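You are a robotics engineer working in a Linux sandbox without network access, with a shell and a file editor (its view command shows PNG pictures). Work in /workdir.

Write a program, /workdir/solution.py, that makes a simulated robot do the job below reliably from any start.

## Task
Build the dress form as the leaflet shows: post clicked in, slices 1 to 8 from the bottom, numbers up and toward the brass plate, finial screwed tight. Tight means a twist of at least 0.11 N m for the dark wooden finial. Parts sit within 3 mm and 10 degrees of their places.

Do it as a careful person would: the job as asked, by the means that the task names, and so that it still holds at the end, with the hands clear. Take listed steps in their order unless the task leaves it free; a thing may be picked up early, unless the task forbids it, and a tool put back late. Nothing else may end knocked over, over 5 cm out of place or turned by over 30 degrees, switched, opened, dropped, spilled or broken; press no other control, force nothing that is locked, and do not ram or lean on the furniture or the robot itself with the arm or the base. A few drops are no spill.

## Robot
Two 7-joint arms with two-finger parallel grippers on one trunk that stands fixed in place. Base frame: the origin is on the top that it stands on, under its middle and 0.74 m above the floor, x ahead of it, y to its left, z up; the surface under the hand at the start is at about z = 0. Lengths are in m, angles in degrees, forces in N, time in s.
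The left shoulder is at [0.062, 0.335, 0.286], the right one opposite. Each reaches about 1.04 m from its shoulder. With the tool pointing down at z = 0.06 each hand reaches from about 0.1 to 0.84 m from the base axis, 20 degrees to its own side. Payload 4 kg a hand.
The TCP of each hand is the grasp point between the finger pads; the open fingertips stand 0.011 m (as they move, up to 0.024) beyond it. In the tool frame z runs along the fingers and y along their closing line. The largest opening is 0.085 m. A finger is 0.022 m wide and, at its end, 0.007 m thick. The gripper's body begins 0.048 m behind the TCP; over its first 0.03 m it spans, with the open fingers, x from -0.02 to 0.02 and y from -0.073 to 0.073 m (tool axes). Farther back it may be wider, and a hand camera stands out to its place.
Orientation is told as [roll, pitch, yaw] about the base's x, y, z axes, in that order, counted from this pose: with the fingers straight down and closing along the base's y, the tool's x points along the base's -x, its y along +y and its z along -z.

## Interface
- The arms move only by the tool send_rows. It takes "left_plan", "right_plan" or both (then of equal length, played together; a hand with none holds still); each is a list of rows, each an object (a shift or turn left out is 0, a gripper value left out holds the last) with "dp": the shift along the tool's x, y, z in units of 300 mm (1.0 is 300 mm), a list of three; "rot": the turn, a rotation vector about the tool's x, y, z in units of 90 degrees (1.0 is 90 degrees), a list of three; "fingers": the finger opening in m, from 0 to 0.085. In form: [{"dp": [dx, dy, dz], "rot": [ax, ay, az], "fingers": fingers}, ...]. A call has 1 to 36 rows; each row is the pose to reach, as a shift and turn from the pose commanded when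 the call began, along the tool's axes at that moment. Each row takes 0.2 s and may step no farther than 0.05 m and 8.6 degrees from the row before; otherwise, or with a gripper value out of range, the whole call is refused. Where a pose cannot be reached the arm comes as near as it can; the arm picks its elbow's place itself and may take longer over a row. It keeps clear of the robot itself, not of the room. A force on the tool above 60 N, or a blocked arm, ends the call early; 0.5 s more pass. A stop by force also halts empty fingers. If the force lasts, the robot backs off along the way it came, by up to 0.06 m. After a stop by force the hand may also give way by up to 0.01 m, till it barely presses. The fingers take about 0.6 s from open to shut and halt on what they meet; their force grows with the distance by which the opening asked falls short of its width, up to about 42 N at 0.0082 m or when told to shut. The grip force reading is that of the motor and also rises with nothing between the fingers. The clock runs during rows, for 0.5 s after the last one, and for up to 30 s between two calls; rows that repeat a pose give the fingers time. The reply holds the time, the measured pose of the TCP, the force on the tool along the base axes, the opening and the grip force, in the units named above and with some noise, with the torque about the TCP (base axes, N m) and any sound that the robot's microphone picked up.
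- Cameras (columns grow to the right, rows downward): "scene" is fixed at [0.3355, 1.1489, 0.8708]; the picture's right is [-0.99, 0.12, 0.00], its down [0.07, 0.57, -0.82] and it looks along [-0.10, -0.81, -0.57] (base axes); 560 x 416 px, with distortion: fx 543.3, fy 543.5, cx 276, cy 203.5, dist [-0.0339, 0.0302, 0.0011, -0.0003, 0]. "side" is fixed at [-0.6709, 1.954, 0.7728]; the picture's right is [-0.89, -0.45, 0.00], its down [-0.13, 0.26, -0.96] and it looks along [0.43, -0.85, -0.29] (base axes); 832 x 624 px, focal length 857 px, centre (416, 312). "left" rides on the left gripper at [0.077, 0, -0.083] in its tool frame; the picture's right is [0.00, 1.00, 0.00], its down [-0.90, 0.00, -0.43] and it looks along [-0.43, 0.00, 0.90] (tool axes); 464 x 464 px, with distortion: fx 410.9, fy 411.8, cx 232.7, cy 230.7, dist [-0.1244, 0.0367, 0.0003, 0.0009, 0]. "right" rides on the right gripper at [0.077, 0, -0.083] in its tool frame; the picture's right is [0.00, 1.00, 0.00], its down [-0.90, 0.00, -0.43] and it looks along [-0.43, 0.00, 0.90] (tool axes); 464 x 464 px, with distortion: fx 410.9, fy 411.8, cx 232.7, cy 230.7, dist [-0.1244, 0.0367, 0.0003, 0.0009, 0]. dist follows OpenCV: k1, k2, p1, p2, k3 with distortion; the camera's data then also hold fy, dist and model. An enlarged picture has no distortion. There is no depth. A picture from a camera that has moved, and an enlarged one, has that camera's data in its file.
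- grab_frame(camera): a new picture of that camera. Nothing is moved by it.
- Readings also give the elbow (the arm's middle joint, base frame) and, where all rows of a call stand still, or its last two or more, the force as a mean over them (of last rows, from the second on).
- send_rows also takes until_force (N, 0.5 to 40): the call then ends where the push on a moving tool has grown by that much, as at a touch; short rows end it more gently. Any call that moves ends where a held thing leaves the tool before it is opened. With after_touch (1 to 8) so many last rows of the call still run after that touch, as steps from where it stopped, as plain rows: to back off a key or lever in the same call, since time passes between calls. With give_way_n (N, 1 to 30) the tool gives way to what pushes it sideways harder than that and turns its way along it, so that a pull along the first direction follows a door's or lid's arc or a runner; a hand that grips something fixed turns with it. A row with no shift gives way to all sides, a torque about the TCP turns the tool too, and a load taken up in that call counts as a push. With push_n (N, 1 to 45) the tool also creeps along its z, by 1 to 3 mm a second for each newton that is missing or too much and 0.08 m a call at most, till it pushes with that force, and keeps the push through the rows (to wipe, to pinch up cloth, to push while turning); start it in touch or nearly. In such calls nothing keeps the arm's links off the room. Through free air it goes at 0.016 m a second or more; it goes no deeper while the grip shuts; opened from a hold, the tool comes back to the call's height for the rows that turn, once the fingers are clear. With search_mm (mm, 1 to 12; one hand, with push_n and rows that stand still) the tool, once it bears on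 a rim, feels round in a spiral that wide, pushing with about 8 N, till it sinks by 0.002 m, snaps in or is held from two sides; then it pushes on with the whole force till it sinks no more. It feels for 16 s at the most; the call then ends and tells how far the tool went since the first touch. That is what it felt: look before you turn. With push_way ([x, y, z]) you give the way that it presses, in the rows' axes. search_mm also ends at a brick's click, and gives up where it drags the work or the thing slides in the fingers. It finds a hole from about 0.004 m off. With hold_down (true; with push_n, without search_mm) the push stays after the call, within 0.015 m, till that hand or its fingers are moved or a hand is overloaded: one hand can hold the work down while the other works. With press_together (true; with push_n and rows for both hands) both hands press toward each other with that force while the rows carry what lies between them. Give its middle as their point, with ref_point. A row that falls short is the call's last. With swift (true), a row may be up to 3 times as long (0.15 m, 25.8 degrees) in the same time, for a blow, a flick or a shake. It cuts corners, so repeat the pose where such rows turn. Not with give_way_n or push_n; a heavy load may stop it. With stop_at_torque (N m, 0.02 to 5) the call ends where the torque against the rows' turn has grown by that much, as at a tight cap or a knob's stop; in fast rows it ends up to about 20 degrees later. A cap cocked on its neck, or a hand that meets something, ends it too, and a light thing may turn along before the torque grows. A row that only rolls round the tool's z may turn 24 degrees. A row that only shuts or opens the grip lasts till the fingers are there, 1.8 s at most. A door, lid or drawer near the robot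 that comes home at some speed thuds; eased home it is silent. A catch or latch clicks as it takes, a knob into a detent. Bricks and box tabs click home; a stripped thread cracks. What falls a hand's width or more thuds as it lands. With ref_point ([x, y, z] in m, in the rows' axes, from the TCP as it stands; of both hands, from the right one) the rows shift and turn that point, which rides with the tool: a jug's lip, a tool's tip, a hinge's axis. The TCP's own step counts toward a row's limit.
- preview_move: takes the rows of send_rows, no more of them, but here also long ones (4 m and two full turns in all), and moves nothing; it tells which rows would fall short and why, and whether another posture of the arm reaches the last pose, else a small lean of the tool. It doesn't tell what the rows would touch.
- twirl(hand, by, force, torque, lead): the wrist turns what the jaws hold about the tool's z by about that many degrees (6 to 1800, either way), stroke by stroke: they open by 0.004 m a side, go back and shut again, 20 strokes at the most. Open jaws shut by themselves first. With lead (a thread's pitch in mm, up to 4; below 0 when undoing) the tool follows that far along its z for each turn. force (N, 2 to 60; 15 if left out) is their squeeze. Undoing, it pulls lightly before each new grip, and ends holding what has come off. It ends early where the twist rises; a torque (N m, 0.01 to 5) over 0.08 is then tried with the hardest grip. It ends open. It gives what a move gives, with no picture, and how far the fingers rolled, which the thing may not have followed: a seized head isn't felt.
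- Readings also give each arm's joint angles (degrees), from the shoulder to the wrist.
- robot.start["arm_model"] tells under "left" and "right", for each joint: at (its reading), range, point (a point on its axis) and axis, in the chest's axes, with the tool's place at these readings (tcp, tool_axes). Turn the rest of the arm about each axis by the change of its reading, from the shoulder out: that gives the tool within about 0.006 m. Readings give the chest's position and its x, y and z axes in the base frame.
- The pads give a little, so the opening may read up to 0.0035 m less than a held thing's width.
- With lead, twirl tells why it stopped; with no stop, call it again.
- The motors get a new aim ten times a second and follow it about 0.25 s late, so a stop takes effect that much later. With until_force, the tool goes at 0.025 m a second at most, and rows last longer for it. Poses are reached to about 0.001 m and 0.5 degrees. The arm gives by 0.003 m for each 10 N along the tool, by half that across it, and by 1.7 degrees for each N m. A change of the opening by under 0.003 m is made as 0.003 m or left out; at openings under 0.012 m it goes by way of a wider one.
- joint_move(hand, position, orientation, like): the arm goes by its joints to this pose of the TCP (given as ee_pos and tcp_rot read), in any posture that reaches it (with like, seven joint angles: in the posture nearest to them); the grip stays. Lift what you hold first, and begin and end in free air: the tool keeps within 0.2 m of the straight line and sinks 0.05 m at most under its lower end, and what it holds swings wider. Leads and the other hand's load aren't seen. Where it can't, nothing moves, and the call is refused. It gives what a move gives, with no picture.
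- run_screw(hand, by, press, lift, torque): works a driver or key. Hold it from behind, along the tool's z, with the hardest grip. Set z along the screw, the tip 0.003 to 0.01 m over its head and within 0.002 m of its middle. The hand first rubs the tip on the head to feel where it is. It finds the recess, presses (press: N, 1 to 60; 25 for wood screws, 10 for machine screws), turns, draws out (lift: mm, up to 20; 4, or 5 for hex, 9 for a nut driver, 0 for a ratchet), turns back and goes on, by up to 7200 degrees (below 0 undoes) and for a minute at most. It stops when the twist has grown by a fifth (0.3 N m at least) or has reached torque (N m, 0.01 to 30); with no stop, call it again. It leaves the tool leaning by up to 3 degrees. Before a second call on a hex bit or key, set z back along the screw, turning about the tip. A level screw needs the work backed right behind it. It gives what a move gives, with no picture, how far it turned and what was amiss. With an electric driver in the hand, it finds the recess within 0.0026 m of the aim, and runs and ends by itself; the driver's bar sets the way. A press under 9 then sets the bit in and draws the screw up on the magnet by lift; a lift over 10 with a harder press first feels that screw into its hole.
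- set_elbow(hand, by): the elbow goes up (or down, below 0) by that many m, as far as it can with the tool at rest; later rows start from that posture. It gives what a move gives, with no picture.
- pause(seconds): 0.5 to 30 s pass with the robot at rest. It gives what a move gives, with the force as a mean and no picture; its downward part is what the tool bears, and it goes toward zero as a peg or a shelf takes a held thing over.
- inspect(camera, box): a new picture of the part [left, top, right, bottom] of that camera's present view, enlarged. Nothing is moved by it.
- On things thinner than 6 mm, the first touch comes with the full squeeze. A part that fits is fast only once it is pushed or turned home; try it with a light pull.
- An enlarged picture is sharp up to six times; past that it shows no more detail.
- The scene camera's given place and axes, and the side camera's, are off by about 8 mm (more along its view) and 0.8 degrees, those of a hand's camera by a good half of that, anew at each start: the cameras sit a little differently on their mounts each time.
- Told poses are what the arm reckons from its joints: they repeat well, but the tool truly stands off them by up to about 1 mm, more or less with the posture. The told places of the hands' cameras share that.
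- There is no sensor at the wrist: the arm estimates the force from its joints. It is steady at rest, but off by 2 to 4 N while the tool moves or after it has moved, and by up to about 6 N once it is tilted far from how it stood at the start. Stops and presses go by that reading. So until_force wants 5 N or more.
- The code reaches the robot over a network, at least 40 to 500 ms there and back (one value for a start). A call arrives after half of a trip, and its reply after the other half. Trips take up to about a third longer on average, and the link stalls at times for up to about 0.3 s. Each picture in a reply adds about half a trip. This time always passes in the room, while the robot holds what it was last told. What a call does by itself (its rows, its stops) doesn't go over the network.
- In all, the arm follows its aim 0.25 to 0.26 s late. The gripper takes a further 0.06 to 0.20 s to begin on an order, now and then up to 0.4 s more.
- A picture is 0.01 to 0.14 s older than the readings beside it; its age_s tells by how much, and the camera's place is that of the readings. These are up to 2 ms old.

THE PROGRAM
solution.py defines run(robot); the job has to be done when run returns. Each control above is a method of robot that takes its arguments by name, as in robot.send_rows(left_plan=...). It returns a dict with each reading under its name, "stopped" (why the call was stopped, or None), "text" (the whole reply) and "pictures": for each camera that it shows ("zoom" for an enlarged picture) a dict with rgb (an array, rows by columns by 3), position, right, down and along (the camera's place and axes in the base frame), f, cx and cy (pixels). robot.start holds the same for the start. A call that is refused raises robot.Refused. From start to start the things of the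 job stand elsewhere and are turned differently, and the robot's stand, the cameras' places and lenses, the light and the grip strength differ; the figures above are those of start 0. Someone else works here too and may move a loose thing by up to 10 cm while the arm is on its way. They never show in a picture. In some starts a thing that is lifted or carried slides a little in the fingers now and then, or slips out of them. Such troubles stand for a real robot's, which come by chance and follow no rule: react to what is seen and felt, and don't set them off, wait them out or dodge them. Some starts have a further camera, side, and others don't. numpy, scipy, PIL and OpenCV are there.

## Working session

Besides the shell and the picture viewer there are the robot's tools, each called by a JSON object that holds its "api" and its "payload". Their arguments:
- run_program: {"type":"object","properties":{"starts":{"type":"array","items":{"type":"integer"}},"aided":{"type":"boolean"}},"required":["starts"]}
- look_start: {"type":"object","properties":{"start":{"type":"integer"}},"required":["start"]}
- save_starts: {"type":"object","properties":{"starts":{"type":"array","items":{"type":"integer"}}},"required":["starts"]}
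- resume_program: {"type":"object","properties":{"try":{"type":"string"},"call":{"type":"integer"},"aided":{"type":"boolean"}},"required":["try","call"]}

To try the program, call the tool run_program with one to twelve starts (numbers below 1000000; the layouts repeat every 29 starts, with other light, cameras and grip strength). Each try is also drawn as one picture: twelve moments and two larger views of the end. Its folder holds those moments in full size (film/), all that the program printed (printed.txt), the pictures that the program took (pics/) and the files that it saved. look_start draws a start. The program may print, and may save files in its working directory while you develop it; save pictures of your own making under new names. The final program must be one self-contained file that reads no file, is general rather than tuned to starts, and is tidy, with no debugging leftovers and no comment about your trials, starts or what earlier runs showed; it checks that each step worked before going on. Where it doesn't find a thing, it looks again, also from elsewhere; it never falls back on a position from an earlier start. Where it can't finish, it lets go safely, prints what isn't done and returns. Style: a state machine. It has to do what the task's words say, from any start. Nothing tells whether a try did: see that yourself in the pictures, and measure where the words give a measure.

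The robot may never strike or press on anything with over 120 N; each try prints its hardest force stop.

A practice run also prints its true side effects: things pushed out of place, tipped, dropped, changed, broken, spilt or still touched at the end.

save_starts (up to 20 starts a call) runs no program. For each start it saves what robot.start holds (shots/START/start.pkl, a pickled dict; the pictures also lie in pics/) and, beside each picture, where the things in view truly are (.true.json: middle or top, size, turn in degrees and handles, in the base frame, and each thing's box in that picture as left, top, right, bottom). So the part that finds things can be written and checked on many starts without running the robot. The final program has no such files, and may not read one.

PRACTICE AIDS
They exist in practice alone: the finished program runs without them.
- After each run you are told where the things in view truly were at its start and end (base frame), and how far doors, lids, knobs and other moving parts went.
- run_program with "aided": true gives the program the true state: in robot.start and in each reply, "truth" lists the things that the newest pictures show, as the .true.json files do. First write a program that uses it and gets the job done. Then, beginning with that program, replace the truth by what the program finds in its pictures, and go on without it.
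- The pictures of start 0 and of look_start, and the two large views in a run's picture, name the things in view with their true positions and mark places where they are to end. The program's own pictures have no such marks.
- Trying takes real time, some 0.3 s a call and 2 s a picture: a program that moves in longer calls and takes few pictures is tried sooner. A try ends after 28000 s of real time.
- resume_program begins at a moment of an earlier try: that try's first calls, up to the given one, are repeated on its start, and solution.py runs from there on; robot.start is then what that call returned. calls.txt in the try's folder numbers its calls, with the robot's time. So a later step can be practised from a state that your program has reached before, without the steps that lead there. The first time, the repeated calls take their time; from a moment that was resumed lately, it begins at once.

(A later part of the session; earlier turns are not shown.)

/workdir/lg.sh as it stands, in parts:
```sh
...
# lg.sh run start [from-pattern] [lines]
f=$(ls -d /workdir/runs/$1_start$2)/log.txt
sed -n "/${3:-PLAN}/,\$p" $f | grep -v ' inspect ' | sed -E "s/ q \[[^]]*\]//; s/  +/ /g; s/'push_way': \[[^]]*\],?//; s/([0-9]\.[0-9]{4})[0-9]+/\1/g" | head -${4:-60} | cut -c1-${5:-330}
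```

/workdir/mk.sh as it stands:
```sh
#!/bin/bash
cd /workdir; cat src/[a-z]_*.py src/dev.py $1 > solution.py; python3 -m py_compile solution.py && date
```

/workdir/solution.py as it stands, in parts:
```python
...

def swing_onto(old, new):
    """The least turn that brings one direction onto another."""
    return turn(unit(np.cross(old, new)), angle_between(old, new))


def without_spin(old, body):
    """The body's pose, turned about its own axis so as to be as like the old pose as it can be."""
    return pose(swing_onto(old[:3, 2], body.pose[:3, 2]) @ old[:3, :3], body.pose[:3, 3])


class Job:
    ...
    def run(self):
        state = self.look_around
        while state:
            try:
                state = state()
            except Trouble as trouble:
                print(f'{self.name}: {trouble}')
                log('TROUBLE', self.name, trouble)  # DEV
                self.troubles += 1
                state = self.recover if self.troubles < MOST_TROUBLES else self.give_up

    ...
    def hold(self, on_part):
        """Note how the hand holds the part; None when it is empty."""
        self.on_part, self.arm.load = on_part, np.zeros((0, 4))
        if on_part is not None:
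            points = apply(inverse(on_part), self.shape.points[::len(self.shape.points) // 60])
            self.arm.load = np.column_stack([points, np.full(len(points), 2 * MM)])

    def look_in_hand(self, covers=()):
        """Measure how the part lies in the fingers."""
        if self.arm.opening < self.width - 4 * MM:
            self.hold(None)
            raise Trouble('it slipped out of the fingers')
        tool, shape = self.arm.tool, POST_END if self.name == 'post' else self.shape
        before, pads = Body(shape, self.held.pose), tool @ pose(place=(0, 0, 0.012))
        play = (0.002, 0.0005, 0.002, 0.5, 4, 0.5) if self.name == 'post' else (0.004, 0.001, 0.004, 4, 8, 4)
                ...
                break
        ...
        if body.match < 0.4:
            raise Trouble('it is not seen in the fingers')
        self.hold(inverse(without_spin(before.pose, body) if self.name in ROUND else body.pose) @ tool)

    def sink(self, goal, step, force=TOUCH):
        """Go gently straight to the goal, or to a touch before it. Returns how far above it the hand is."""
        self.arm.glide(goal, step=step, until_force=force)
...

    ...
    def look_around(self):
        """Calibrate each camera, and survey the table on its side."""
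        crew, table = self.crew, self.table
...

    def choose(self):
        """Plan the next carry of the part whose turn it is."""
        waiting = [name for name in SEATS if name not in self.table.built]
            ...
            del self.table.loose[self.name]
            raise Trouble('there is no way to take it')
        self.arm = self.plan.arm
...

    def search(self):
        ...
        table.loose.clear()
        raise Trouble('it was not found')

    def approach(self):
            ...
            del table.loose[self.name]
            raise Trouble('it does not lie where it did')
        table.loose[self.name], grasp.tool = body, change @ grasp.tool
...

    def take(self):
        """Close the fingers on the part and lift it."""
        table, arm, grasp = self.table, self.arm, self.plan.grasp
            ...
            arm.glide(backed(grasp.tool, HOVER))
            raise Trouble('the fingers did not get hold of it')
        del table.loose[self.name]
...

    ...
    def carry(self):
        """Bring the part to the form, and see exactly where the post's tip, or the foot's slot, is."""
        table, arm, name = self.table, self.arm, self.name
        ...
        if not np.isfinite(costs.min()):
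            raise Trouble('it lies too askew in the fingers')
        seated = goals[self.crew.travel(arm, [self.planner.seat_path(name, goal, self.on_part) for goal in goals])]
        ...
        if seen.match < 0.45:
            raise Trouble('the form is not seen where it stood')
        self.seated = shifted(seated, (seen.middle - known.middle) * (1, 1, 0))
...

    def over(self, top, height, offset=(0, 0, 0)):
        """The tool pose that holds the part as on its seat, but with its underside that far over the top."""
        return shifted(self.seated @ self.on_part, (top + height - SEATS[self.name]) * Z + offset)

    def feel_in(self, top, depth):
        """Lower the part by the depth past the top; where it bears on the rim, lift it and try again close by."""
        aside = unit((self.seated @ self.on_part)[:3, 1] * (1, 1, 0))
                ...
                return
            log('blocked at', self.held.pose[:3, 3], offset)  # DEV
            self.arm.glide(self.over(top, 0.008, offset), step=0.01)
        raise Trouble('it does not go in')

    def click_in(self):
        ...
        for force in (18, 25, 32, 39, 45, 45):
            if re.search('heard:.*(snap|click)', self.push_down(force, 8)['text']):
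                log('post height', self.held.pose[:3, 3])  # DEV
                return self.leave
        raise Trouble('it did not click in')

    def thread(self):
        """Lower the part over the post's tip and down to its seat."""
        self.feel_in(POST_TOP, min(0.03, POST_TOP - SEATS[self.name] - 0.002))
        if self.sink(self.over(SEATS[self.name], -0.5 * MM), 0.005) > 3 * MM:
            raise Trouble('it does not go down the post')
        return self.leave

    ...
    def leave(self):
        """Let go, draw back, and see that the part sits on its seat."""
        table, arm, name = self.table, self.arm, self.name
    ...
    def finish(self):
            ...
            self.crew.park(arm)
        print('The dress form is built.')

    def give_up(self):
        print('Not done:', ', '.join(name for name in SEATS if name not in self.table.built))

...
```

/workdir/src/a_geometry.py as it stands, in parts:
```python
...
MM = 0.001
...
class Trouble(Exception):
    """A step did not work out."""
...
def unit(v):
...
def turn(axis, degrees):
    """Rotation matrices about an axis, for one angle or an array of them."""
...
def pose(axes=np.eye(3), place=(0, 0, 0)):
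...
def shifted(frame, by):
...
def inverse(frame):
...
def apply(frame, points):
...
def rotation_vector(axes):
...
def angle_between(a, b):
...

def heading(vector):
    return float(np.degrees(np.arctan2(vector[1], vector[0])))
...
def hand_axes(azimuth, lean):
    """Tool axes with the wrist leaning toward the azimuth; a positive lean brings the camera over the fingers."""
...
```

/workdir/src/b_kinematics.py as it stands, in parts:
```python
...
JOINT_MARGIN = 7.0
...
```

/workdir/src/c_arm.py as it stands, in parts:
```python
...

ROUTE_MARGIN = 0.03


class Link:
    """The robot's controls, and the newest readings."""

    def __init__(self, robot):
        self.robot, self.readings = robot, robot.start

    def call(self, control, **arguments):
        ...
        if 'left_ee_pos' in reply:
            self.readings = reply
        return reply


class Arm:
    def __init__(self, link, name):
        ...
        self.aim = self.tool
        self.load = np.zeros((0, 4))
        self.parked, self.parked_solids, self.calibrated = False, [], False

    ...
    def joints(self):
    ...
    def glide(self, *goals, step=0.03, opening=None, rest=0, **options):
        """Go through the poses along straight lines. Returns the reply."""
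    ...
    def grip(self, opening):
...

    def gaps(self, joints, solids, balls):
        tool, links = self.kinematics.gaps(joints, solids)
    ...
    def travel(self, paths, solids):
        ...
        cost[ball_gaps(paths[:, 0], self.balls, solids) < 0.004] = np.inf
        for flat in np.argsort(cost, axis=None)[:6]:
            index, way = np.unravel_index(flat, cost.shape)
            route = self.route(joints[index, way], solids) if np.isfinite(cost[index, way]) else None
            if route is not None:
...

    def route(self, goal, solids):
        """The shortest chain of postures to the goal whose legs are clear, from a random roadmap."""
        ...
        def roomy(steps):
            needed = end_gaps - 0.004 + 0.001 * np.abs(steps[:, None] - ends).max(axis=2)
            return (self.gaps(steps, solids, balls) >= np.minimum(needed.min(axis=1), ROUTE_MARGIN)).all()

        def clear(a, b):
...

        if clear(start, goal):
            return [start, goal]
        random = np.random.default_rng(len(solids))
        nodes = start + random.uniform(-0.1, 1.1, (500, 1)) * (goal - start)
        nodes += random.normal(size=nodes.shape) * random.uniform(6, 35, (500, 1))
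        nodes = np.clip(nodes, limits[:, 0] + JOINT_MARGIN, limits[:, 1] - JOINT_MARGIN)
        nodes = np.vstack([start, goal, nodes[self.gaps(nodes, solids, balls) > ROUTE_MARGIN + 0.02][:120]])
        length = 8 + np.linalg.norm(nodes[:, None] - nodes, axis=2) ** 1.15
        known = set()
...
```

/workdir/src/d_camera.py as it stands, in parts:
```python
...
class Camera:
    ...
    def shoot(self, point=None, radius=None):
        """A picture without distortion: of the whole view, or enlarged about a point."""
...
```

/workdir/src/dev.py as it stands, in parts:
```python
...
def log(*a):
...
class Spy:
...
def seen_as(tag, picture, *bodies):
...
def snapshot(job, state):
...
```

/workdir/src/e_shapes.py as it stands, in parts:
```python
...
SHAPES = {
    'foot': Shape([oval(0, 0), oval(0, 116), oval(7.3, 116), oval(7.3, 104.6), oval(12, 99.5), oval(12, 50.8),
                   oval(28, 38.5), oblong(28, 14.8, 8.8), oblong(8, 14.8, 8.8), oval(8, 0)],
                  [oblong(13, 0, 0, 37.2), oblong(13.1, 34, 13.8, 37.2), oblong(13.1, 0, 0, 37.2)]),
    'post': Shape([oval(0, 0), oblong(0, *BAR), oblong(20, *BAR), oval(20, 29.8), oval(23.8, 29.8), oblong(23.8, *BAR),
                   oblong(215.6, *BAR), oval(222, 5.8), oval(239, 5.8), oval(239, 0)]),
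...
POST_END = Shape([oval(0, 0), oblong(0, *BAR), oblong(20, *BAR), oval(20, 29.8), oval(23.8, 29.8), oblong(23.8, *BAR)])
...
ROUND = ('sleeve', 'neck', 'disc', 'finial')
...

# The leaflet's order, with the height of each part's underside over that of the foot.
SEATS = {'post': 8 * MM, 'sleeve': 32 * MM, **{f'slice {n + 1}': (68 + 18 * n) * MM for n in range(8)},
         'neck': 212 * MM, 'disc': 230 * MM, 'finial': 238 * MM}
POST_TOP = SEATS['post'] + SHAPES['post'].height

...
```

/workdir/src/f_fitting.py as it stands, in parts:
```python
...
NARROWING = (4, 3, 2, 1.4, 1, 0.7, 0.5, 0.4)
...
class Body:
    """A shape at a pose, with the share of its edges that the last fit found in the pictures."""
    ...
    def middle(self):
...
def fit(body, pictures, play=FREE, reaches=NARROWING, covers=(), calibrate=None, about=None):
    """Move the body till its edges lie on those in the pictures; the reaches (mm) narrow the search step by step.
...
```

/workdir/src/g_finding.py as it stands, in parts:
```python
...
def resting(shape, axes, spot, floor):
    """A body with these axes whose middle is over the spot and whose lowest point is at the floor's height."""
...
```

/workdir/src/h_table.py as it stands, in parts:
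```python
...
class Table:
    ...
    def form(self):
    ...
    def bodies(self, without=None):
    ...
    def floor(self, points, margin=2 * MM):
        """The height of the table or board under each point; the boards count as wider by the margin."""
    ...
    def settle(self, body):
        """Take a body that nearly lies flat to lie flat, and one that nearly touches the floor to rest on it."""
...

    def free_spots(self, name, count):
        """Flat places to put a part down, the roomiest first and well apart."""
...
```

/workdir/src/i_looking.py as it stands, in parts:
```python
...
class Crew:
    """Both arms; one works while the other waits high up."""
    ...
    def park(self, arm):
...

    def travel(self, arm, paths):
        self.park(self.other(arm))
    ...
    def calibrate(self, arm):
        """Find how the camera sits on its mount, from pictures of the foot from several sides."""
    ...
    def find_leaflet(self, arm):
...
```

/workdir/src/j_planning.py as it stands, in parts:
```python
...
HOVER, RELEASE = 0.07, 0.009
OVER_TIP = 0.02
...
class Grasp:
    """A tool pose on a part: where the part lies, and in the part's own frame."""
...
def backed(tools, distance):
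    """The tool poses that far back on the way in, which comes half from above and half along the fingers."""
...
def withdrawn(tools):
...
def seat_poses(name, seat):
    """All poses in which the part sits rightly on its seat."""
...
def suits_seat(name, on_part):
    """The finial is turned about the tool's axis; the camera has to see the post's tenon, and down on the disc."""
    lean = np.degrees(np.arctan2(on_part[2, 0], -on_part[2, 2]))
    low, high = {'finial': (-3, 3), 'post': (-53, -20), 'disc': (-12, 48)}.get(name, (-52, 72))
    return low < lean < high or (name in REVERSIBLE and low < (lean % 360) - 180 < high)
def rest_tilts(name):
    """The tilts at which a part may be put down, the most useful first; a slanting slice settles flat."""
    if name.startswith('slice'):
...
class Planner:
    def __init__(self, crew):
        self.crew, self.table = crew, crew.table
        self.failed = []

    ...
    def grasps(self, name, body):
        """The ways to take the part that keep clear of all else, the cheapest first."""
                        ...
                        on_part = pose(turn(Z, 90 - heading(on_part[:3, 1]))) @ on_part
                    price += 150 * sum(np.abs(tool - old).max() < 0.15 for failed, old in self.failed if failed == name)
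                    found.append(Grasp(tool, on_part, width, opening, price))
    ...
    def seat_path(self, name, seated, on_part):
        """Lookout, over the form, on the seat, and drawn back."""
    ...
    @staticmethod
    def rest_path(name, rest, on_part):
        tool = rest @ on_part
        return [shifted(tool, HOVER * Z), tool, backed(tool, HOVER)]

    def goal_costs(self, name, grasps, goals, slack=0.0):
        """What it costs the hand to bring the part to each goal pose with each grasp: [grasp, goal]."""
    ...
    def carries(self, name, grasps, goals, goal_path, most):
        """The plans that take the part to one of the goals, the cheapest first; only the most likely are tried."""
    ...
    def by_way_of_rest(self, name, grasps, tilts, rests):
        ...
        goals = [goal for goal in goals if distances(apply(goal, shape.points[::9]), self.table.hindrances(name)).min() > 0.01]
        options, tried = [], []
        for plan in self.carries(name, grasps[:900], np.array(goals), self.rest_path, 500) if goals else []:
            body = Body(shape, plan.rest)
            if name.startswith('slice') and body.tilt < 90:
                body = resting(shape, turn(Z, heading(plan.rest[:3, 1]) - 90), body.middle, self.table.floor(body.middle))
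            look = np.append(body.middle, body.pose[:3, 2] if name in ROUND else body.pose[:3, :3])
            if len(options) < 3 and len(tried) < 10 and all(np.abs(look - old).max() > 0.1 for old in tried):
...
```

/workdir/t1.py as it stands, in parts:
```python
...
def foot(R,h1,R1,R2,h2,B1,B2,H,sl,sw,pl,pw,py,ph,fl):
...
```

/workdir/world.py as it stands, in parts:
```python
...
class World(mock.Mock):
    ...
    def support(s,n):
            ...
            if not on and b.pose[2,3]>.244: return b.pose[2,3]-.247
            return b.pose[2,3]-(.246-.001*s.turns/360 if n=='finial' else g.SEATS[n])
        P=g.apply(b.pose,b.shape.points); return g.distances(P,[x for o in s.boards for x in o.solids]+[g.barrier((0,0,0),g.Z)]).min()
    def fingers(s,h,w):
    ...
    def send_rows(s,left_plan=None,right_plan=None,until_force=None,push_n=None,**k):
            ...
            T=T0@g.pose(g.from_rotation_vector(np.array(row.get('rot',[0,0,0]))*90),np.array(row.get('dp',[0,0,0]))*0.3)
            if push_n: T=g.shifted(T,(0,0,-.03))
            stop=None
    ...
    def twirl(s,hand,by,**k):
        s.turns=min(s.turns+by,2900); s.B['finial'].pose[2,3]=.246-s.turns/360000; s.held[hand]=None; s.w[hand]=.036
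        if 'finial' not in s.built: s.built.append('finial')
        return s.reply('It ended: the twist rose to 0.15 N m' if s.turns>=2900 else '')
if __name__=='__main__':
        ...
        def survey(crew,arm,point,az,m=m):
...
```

```bash
cd /workdir && export OMP_NUM_THREADS=1 OPENBLAS_NUM_THREADS=1 && python3 - <<'E'
p='src/c_arm.py'; s=open(p).read()
s=s.replace('''ROUTE_MARGIN = 0.03
''','''ROUTE_MARGINS = (0.03, 0.016)
''')
s=s.replace('''    """The robot's controls, and the newest readings."""

    def __init__(self, robot):
        self.robot, self.readings = robot, robot.start
''','''    """The robot's controls, the newest readings, and the sounds heard so far."""

    def __init__(self, robot):
        self.robot, self.readings, self.sounds = robot, robot.start, []
''')
s=s.replace('''            self.readings = reply
        return reply
''','''            self.readings = reply
        self.sounds += re.findall('heard: (.*)', reply.get('text', ''))
        return reply
''')
s=s.replace('''        for flat in np.argsort(cost, axis=None)[:6]:
            index, way = np.unravel_index(flat, cost.shape)
            route = self.route(joints[index, way], solids) if''','''        for margin, flat in itertools.product(ROUTE_MARGINS, np.argsort(cost, axis=None)[:5]):
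            index, way = np.unravel_index(flat, cost.shape)
            route = self.route(joints[index, way], solids, margin) if''')
s=s.replace("def route(self, goal, solids):","def route(self, goal, solids, margin):")
s=s.replace("np.minimum(needed.min(axis=1), ROUTE_MARGIN)","np.minimum(needed.min(axis=1), margin)")
s=s.replace('''        if clear(start, goal):
            return [start, goal]
        random = np.random.default_rng(len(solids))
        nodes = start + random.uniform(-0.1, 1.1, (500, 1)) * (goal - start)
        nodes += random.normal(size=nodes.shape) * random.uniform(6, 35, (500, 1))
        nodes = np.clip(nodes, limits[:, 0] + JOINT_MARGIN, limits[:, 1] - JOINT_MARGIN)
        nodes = np.vstack([start, goal, nodes[self.gaps(nodes, solids, balls) > ROUTE_MARGIN + 0.02][:120]])
''','''        def scattered(about, spread):
            postures = about + spread * self.random.normal(size=(len(spread), 7))
            return np.clip(postures, limits[:, 0] + JOINT_MARGIN, limits[:, 1] - JOINT_MARGIN)

        def way_out(posture):
            for _ in range(7):
                steps = scattered(posture, np.full((60, 1), 2.5))
                posture = steps[self.gaps(steps, solids, balls).argmax()]
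                yield posture

        if clear(start, goal):
            return [start, goal]
        shares, spread = self.random.uniform(-0.1, 1.1, (500, 1)), self.random.uniform(6, 35, (500, 1))
        nodes = scattered(start + shares * (goal - start), spread)
        nodes = nodes[self.gaps(nodes, solids, balls) > margin + 0.02][:120]
        nodes = np.vstack([start, goal, *way_out(start), *way_out(goal), nodes])
''')
s=s.replace('''        self.load = np.zeros((0, 4))
        self.parked,''','''        self.load, self.random = np.zeros((0, 4)), np.random.default_rng(0)
        self.parked,''')
open(p,'w').write(s)

p='src/e_shapes.py'; s=open(p).read()
s=s.replace('''# The leaflet's order, with the height of each part's underside over that of the foot.
SEATS = {'post': 8 * MM, 'sleeve': 32 * MM, **{f'slice {n + 1}': (68 + 18 * n) * MM for n in range(8)},
         'neck': 212 * MM, 'disc': 230 * MM, 'finial': 238 * MM}
''','''# The leaflet's order, with the height of each part's underside over that of the foot. The finial's seat is the start
# of the thread, from which it is screwed down on the disc.
SEATS = {'post': 8 * MM, 'sleeve': 32 * MM, **{f'slice {n + 1}': (68 + 17.9 * n) * MM for n in range(8)},
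         'neck': 211 * MM, 'disc': 229 * MM, 'finial': 243 * MM}
THREAD_LENGTH, THREAD_PITCH = 6 * MM, 1 * MM
''')
open(p,'w').write(s)

p='src/j_planning.py'; s=open(p).read()
s=s.replace('''    """The finial is turned about the tool's axis; the camera has to see the post's tenon, and down on the disc."""''','''    """The camera has to see the post's tenon, the finial's stem, and down on the disc."""''')
s=s.replace("{'finial': (-3, 3),","{'finial': (-52, 8),")
open(p,'w').write(s)
E
cat > src/k_job.py <<'E'


# --------------------------------------------------------------------------------------------------------------
# The job, as a state machine: each state does one step, checks it, and returns the next state
# --------------------------------------------------------------------------------------------------------------

TOUCH = 7.0
SQUEEZE = 0.009
PUSHES = (18, 25, 32, 39, 45, 45)
TWIST = 0.2
FINIAL_HOLD = 0.0324
MOST_TROUBLES = 9
PROBES = [(0, 0), (0.7, 0), (-0.7, 0), (0, 0.7), (0, -0.7), (1.4, 0), (-1.4, 0), (0.9, 0.8), (-0.9, -0.8), (0.9, -0.8),
          (-0.9, 0.8)]


def swing_onto(old, new):
    """The least turn that brings one direction onto another."""
    return turn(unit(np.cross(old, new)), angle_between(old, new))


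def without_spin(old, body):
    """The body's pose, turned about its own axis so as to be as like the old pose as it can be."""
    return pose(swing_onto(old[:3, 2], body.pose[:3, 2]) @ old[:3, :3], body.pose[:3, 3])


class Job:
    def __init__(self, robot):
        self.crew = Crew(robot)
        self.table, self.planner = self.crew.table, Planner(self.crew)
        self.name, self.plan, self.arm = 'post', None, self.crew.right
        self.on_part = self.width = self.seated = None
        self.troubles = self.searches = 0
        self.last_seen = np.array([0.37, 0.1])
        self.tight = False

    def run(self, state):
        while state:
            snapshot(self, state)  # DEV
            try:
                state = state()
            except Trouble as trouble:
                print(f'{self.name}: {trouble}')
                log('TROUBLE', self.name, trouble)  # DEV
                self.troubles += 1
                state = self.recover if self.troubles < MOST_TROUBLES else self.give_up

    @property
    def shape(self):
        return SHAPES[self.name]

    @property
    def held(self):
        return Body(self.shape, self.arm.tool @ inverse(self.on_part))

    @property
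    def holding(self):
        return self.on_part is not None and self.arm.opening > self.width - 4 * MM - self.shape.taper / 2

    def close_up(self, body):
        return self.arm.camera.shoot(body.middle, np.linalg.norm(body.shape.half[[0, 2]]) + 0.012)

    def hold(self, on_part):
        """Note how the hand holds the part; None when it is empty."""
        self.on_part, self.arm.load = on_part, np.zeros((0, 4))
        if on_part is not None:
            points = apply(inverse(on_part), self.shape.points[::len(self.shape.points) // 60])
            self.arm.load = np.column_stack([points, np.full(len(points), 2 * MM)])

    def look_in_hand(self, covers=()):
        """Measure how the part lies in the fingers."""
        if not self.holding:
            raise Trouble('it slipped out of the fingers')
        tool, shape = self.arm.tool, POST_END if self.name == 'post' else self.shape
        before, pads = Body(shape, self.held.pose), tool @ pose(place=(0, 0, 0.012))
        play = (0.002, 0.0005, 0.002, 0.5, 4, 0.5) if self.name == 'post' else (0.004, 0.001, 0.004, 4, 8, 4)
        picture, fits = self.close_up(before), []
        for slide in np.array([0, 4, -4, 8, -8]) * MM:
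            body = Body(shape, shifted(before.pose, -slide * before.pose[:3, 2]))
            fits.append(fit(body, [picture], play, NARROWING[1:], covers, about=pads))
            if body.match > 0.75:
                break
        body = max(fits, key=lambda body: body.match)
        log('in hand', round(body.match, 2), (body.middle - before.middle) @ tool[:3, :3] * 1000, rotation_vector((inverse(before.pose) @ body.pose)[:3, :3]))  # DEV
        seen_as('hand', picture, body)  # DEV
        if body.match < 0.4:
            raise Trouble('it is not seen in the fingers')
        self.hold(inverse(without_spin(before.pose, body) if self.name in ROUND else body.pose) @ tool)

    def sink(self, goal, step, force=TOUCH):
        """Go gently straight to the goal, or to a touch before it. Returns how far above it the hand is."""
        self.arm.glide(goal, step=step, until_force=force)
        return self.arm.tool[2, 3] - goal[2, 3]

    def let_go(self):
        self.arm.grip(max(self.width + RELEASE + MM, 0.02))
        self.hold(None)

    def seen_at(self, frame):
        """The part as the hand's camera sees it close to that pose on the form, or None."""
        expected = Body(self.shape, frame)
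        picture, covers = self.close_up(expected), [body for body in self.table.form if body.shape is not self.shape]
        body = fit(Body(self.shape, frame), [picture], (0.005, 0.005, 0.005, 2, 2, 10), covers=covers)
        seen_as('seated', picture, body)  # DEV
        log('SEATED', self.name, round(body.match, 2), (body.middle - expected.middle) * 1000, rotation_vector((inverse(frame) @ body.pose)[:3, :3]))  # DEV
        return body if body.match > 0.4 and np.linalg.norm(body.middle - expected.middle) < 4 * MM else None

    # The states

    def look_around(self):
        """Calibrate each camera, and survey the table on its side."""
        crew, table = self.crew, self.table
        for self.arm in (crew.right, crew.left):
            if not self.arm.calibrated:
                crew.calibrate(self.arm)
                log('cal', self.arm.name, self.arm.camera.correction[:3, 3], rotation_vector(self.arm.camera.correction[:3, :3]), table.foot.pose[:3, 3])  # DEV
            if not table.leaflet:
                crew.find_leaflet(self.arm)
            if self.arm.name in table.unseen:
                crew.survey(self.arm, np.array([0.37, table.middle + 0.24 * self.arm.side]), 70 * self.arm.side)
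                del table.unseen[self.arm.name]
        table.unseen.clear()
        return self.choose

    def choose(self):
        """Plan the next carry of the part whose turn it is."""
        waiting = [name for name in SEATS if name not in self.table.built]
        if not waiting:
            return self.finish if self.tight else self.screw_on
        self.name = waiting[0]
        if self.name not in self.table.loose:
            return self.search
        self.last_seen = self.table.loose[self.name].middle[:2]
        self.plan = self.planner.plan(self.name, self.table.loose[self.name])
        if not self.plan:
            del self.table.loose[self.name]
            raise Trouble('there is no way to take it')
        self.arm = self.plan.arm
        log('PLAN', self.name, self.arm.name, 'lean', round(np.degrees(np.arctan2(self.plan.grasp.on_part[2, 0], -self.plan.grasp.on_part[2, 2]))), 'cost', round(self.plan.cost), 'rest', None if self.plan.rest is None else self.plan.rest[:3, 3], self.plan.grasp.on_part[:3, 3] * 1000, self.plan.grasp.opening)  # DEV
        return self.approach

    def search(self):
        """Look for the part: where it last was, and then all over the table, from changing sides."""
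        table = self.table
        places = [(0.37, 0.24), (0.37, -0.24), (0.3, 0), (0.4, 0.45), (0.4, -0.45), (0.18, 0.15), (0.18, -0.15)]
        places = [np.array([x, table.middle + y]) for x, y in places]
        places = [self.last_seen] + sorted(places, key=lambda place: np.linalg.norm(place - self.last_seen))
        for place in places:
            self.searches += 1
            self.arm = self.crew.left if place[1] > table.middle else self.crew.right
            with suppress(NoWay):
                self.crew.survey(self.arm, place, 70 * self.arm.side + 137 * self.searches)
            if self.name in table.loose:
                return self.choose
        table.loose.clear()
        raise Trouble('it was not found')

    def approach(self):
        """Go over the part, and see that it still lies where it did."""
        table, arm, grasp = self.table, self.arm, self.plan.grasp
        known = table.loose[self.name]
        self.planner.tried.append((self.name, grasp.tool))
        arm.grip(grasp.opening)
        self.crew.travel(arm, [[backed(grasp.tool, HOVER), grasp.tool]])
        picture, covers = self.close_up(known), table.bodies(self.name)
        tilting = 0.02 if self.name == 'post' else 5
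        body = Body(self.shape, known.pose)
        for rising, reaches in ((0.0005, NARROWING), (0.0001, NARROWING[3:])):
            table.settle(fit(body, [picture], (0.01, 0.01, rising, tilting, tilting, 10), reaches, covers))
        seen_as('look', picture, body)  # DEV
        change = (body.pose if self.name.startswith('slice') else without_spin(known.pose, body)) @ inverse(known.pose)
        log('look', round(body.match, 2), (body.middle - known.middle) * 1000, rotation_vector(change[:3, :3]), 'tilt', round(body.tilt))  # DEV
        if body.match < 0.5 or np.linalg.norm(body.middle - known.middle) > 6 * MM:
            del table.loose[self.name]
            raise Trouble('it does not lie where it did')
        table.loose[self.name], grasp.tool = body, change @ grasp.tool
        return self.take

    def take(self):
        """Close the fingers on the part and lift it."""
        arm, grasp, taper = self.arm, self.plan.grasp, self.shape.taper
        del self.table.loose[self.name]
        arm.glide(backed(grasp.tool, 0.04))
        reached = self.sink(grasp.tool, 0.005) < 2.5 * MM
        if reached:
            arm.grip(grasp.width - taper / 2 - SQUEEZE if self.name != 'post' else 0)
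        if not (reached and -4 * MM - 0.6 * taper < arm.opening - grasp.width < 3 * MM):
            arm.grip(grasp.opening)
            arm.glide(backed(grasp.tool, HOVER))
            raise Trouble('the fingers did not get hold of it')
        self.width = arm.opening
        self.hold(grasp.on_part)
        arm.glide(shifted(grasp.tool, 0.01 * Z), shifted(grasp.tool, HOVER * Z), step=0.012)
        self.look_in_hand()
        return self.carry if self.plan.rest is None else self.put_down

    def put_down(self):
        """Put the part down on its rest, or else back where it lay, to take it anew."""
        table, arm, grasp = self.table, self.arm, self.plan.grasp
        tool = grasp.tool if self.plan.rest is None else self.plan.rest @ grasp.on_part
        self.crew.travel(arm, [self.planner.rest_path(tool)])
        self.last_seen = tool[:2, 3]
        with suppress(Trouble):
            self.look_in_hand()
        points = apply(tool @ inverse(self.on_part), self.shape.points)
        tool = shifted(tool, (table.floor(points, -3 * MM) - points[:, 2]).max(initial=0) * Z)
        arm.glide(shifted(tool, 0.012 * Z))
        self.sink(shifted(tool, -0.5 * MM * Z), 0.002)
        body = table.settled(self.name, self.held)
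        self.let_go()
        arm.glide(backed(arm.aim, HOVER))
        picture = self.close_up(body)
        fit(body, [picture], (0.02, 0.02, 0.001, 0.5, 0.5, 20), covers=table.bodies())
        log('put down', round(body.match, 2), body.middle, body.tilt)  # DEV
        seen_as('rest', picture, body)  # DEV
        if body.match > 0.6:
            table.loose[self.name] = table.settle(body)
        return self.choose

    def carry(self):
        """Bring the part to the form, and see exactly where the post's tip, or the foot's slot, is."""
        table, arm, name = self.table, self.arm, self.name
        goals = seat_poses(name, table.seat(name))
        costs = self.planner.goal_costs(name, [Grasp(arm.tool, self.on_part, self.width, 0, 0)], goals, 1.5 * MM)[0]
        if not np.isfinite(costs.min()):
            raise Trouble('it lies too askew in the fingers')
        goals = goals[costs <= costs.min() + 30]
        seated = goals[self.crew.travel(arm, [self.planner.seat_path(name, goal, self.on_part) for goal in goals])]
        self.look_in_hand(table.form)
        known = table.form[:2][-1]
        point, radius = (known.middle, 0.07) if name == 'post' else (apply(known.pose, (0, 0, 0.228)), 0.028)
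        picture = arm.camera.shoot(point, radius)
        seen = fit(Body(known.shape, known.pose), [picture], (0.005, 0.005, 2e-4, 0.05, 0.05, 1), NARROWING[1:],
                   [self.held, *table.form[2:]])
        seen_as('top', picture, seen)  # DEV
        log('top', round(seen.match, 2), (seen.middle - known.middle) * 1000)  # DEV
        if seen.match < 0.45:
            raise Trouble('the form is not seen where it stood')
        self.seated = shifted(seated, (seen.middle - known.middle) * (1, 1, 0))
        return self.click_in if name == 'post' else self.thread

    def over(self, top, height, offset=(0, 0, 0)):
        """The tool pose that holds the part as on its seat, but with its underside that far over the top."""
        return shifted(self.seated @ self.on_part, (top + height - SEATS[self.name]) * Z + offset)

    def feel_in(self, top, depth):
        """Lower the part by the depth past the top; where it bears on the rim, lift it and try again close by."""
        aside = unit((self.seated @ self.on_part)[:3, 1] * (1, 1, 0))
        self.arm.glide(self.over(top, OVER_TIP))
        for ahead, side in PROBES:
            offset = MM * (ahead * np.cross(aside, Z) + side * aside)
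            self.look_in_hand(self.table.form)
            self.arm.glide(self.over(top, 0.006, offset), self.over(top, 0.0025, offset), step=0.008)
            if self.sink(self.over(top, -depth, offset), 0.0015) < 2 * MM:
                self.seated = shifted(self.seated, offset)
                return
            log('blocked at', self.held.pose[:3, 3], offset)  # DEV
            self.arm.glide(self.over(top, 0.008, offset), step=0.01)
        raise Trouble('it does not go in')

    def click_in(self):
        """Bring the tenon into the foot's slot, and push, harder and harder, till it is heard to click."""
        arm, sounds = self.arm, self.arm.link.sounds
        sounds.clear()
        self.feel_in(SHAPES['foot'].height, 0.012)
        for force in PUSHES:
            arm.glide(arm.aim, rest=8, push_n=force, push_way=(-arm.aim[2, :3]).tolist())
            if re.search('snap|click', ' '.join(sounds)):
                log('snap at', force, self.held.pose[:3, 3])  # DEV
                return self.leave
        raise Trouble('it did not click in')

    def thread(self):
        """Lower the part over the post's tip and down to its seat."""
        seat = SEATS[self.name]
        self.feel_in(POST_TOP, min(0.03, POST_TOP - seat))
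        for _ in range(3):
            if self.sink(self.over(seat, -MM), 0.005) < 3.5 * MM:
                return self.leave
            log('jammed at', self.held.pose[:3, 3])  # DEV
            self.look_in_hand(self.table.form)
            self.arm.glide(self.over(self.held.pose[2, 3], 2 * MM), step=0.003)
        raise Trouble('it does not go down the post')

    def leave(self):
        """Let go, draw back, and see that the part sits on its seat."""
        self.let_go()
        self.arm.glide(withdrawn(self.arm.aim), step=0.015)
        self.last_seen = self.seated[:2, 3]
        if not self.seen_at(self.seated):
            raise Trouble('it is not seen on its seat')
        self.table.built.append(self.name)
        self.troubles = 0
        return self.choose

    def screw_on(self):
        """Take the finial from straight above, screw it down, and try twice that it takes the twist."""
        arm, seat = self.arm, self.table.seat('finial')
        tools = [seat @ pose(hand_axes(azimuth, 0), FINIAL_HOLD * Z) for azimuth in range(0, 360, 30)]
        arm.grip(0.045)
        tool = tools[self.crew.travel(arm, [[withdrawn(tool), tool] for tool in tools])]
        finial = self.seen_at(seat) or self.seen_at(shifted(seat, -THREAD_LENGTH * Z))
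        if not finial:
            self.table.built.remove('finial')
            raise Trouble('it is not seen on the post')
        tool = shifted(tool, finial.middle - Body(self.shape, seat).middle)
        if self.sink(tool, 0.005) > 2.5 * MM:
            raise Trouble('the fingers do not get round it')
        taut = any(arm.twirl(by, TWIST) for by in (1800, 600, 300, 300)) and arm.twirl(90, 1.1 * TWIST)
        arm.grip(0.045)
        arm.glide(withdrawn(tool), step=0.015)
        if not (self.seen_at(shifted(finial.pose, (SEATS['finial'] - THREAD_LENGTH - finial.pose[2, 3]) * Z)) and taut):
            raise Trouble('it is not screwed down tight')
        self.tight = True
        return self.finish

    def recover(self):
        """Get clear of the form, and put back what the hand holds."""
        table, arm = self.table, self.arm
        if self.on_part is not None and not self.holding:
            self.last_seen = arm.tool[:2, 3]
            self.let_go()
        if self.on_part is None:
            return self.look_around if table.unseen else self.choose
        part = self.held.pose
        if np.linalg.norm((part - table.foot.pose)[:2, 3]) < 0.02:
            top = SHAPES['foot'].height if self.name == 'post' else POST_TOP
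            self.sink(shifted(arm.aim, max(top + OVER_TIP - part[2, 3], 0) * Z), 0.005, 15)
        self.plan.rest = None
        return self.put_down

    def finish(self):
        self.crew.clear_away()
        print('The dress form is built.')

    def give_up(self):
        """Let go safely, and tell what is not done."""
        for step in (self.recover, self.put_down, self.let_go):
            with suppress(Trouble):
                if self.on_part is not None:
                    step()
        self.crew.clear_away()
        undone = [name for name in SEATS if name not in self.table.built] + ['tightening the finial']
        print('Not done:', ', '.join(undone))


def run(robot):
    robot = Spy(robot)  # DEV
    job = Job(robot)
    job.run(job.look_around)
E
python3 - <<'E'
p='/workdir/src/c_arm.py'; s=open(p).read()
s=s.replace('''    def gaps(self, joints, solids, balls):''','''    def twirl(self, by, twist):
        """Screw on what is between the fingers, by so many degrees at the most. Tells whether it took the twist."""
        reply = self.link.call('twirl', hand=self.name, by=by, force=20, torque=twist, lead=THREAD_PITCH / MM)
        self.aim = self.tool
        return 'twist' in str(reply['stopped'])

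    def gaps(self, joints, solids, balls):''')
open(p,'w').write(s)
p='/workdir/src/i_looking.py'; s=open(p).read()
s=s.replace('''    def travel(self, arm, paths):''','''    def clear_away(self):
        for arm in self.arms:
            with suppress(Trouble):
                self.park(arm)

    def travel(self, arm, paths):''')
open(p,'w').write(s)
p='/workdir/src/j_planning.py'; s=open(p).read()
s=s.replace("self.failed = []","self.tried = []").replace("for failed, old in self.failed if failed == name)","for part, old in self.tried if part == name)")
s=s.replace('''    def rest_path(name, rest, on_part):
        tool = rest @ on_part
        return''','''    def rest_path(tool):
        return''')
s=s.replace('''        for plan in self.carries(name, grasps[:900], np.array(goals), self.rest_path, 500) if goals else []:
            body = Body(shape, plan.rest)
            if name.startswith('slice') and body.tilt < 90:
                body = resting(shape, turn(Z, heading(plan.rest[:3, 1]) - 90), body.middle, self.table.floor(body.middle))
''','''        plans = self.carries(name, grasps[:900], np.array(goals), lambda _, rest, on_part: self.rest_path(rest @ on_part), 500)
        for plan in plans:
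            body = self.table.settled(name, Body(shape, plan.rest))
''')
s=s.replace('''        options, tried = [], []
        plans =''','''        if not goals:
            return []
        options, tried = [], []
        plans =''')
open(p,'w').write(s)
p='/workdir/src/h_table.py'; s=open(p).read()
s=s.replace('''    def free_spots(self''','''    def settled(self, name, body):
        """How a part comes to lie when it is let go on the floor: one that only slants drops flat."""
        if min(body.tilt, 180 - body.tilt) > (65 if name.startswith('slice') else 20):
            return body
        axes = swing_onto(body.pose[:3, 2], Z * np.sign(body.pose[2, 2])) @ body.pose[:3, :3]
        return resting(body.shape, axes, body.middle, self.floor(body.middle))

    def free_spots(self''')
open(p,'w').write(s)
p='/workdir/src/k_job.py'; s=open(p).read()
i=s.index('def swing_onto'); j=s.index('def without_spin'); sw=s[i:j]; s=s[:i]+s[j:]
open(p,'w').write(s)
p='/workdir/src/a_geometry.py'; s=open(p).read()
s=s.replace('def heading(vector):',sw+'def heading(vector):')
open(p,'w').write(s)
p='/workdir/world.py'; s=open(p).read()
s=s.replace("s.turns=min(s.turns+by,2900); s.B['finial'].pose[2,3]=.246-s.turns/360000","s.turns=min(s.turns+by,2160); s.B['finial'].pose[2,3]=.243-s.turns/360000")
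s=s.replace("return s.reply('It ended: the twist rose to 0.15 N m' if s.turns>=2900 else '')","return s.reply('','the twist at the wrist rose' if s.turns>=2160 else None)")
s=s.replace("(.246-.001*s.turns/360 if n=='finial'","(.243-.001*s.turns/360 if n=='finial'")
s=s.replace("if push_n: T=g.shifted(T,(0,0,-.03))","if push_n: T=g.shifted(T,(0,0,-.03))")
open(p,'w').write(s)
E
./mk.sh; (timeout 550 python3 world.py 9 & timeout 550 python3 world.py 13; wait)
```

```text
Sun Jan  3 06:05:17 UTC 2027
The dress form is built.
9 t 566 cpu 41 built 13 {}
post: the right hand fell short of its goal
The dress form is built.
13 t 620 cpu 73 built 13 {}
```

```bash
cd /workdir && sed -i 's/sum(np.abs(tool - old).max() < 0.15 for part/sum(np.abs((tool - old) * (1, 1, 1, 10)).max() < 0.15 for part/' src/j_planning.py && ./mk.sh && cat > sm.py <<'E'
"""sm.py run: one line of events per start"""
import sys,glob,re,os
for d in sorted(glob.glob(f'/workdir/runs/{sys.argv[1]}_start*'),key=os.path.getmtime):
    L=open(d+'/log.txt').read().split('\n'); st=int(d.split('start')[1]); out=[]; part=''
    def nums(l): return [float(x) for x in re.findall(r'-?\d+\.\d*(?:e-?\d+)?|-?\d+',l)]
    for l in L:
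        if l.startswith('STATE'): call=l.split()[-1]
        if l.startswith('PLAN'):
            m=re.match(r'PLAN (\w+)( \d)? (\w)\w+ lean (\S+) cost (\d+) rest (\S)',l); part=m[1][:2] if not m[2] else 's'+m[2][1]
            if m[6]!='N' or int(m[5])>150: out.append(f"{part}:{m[3]}{m[4]}/{m[5]}{'R' if m[6]!='N' else ''}")
        elif l.startswith('TROUBLE'): out.append(f'!{call} '+l[8:60]+';')
        elif l.startswith(('blocked','jammed')): out.append(part+':'+l[:5])
        elif l.startswith('snap'): out.append('snap'+l.split()[2])
        elif 'REFUSED' in l: out.append('ref')
        elif l.startswith('in hand'):
            v=nums(l[7:])
            if v[0]<.55 or max(map(abs,v[1:4]))>3.5 or max(map(abs,v[4:]))>5: out.append(f'{part}:hand{v[0]}{[round(x) for x in v[1:]]}'.replace(' ',''))
        elif l.startswith('top'):
            v=nums(l[3:])
            if v[0]<.55 or max(map(abs,v[1:4]))>2.8: out.append(f'{part}:top{v[0]}{[round(x) for x in v[1:]]}'.replace(' ',''))
        elif l.startswith('SEATED'):
            v=nums(l[l.index(' 0.'):])
            if v[0]<.55 or max(map(abs,v[1:4]))>2.8: out.append(f'{part}:seat{v[0]}{[round(x) for x in v[1:]]}'.replace(' ',''))
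        elif ' twirl ' in l: out.append('tw'+re.search(r'rolled: (\d+)',l)[1]+('*' if 'stopped' in l else ''))
        else:
            m=re.search(r'heard: (\w+)',l)
            if m and m[1]!='snap': out.append(f'{part}:<{m[1]}>')
            m=re.search(r"stopped[^:]*: ([^;']{0,45})",l)
            if m and 'as much as' not in l: out.append(f'{part}:<{m[1]}>')
    print(f'{st}(L{st%29})',' '.join(out)[:900],'|',open(d+'/printed.txt').read().strip().split('\n')[-1][:40])
E
python3 sm.py 014
```

```text
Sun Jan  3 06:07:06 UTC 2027Traceback (most recent call last):
  File "/workdir/sm.py", line 11, in <module>
    elif l.startswith('TROUBLE'): out.append(f'!{call} '+l[8:60]+';')
                                                 ^^^^
NameError: name 'call' is not defined. Did you mean: 'all'?
```

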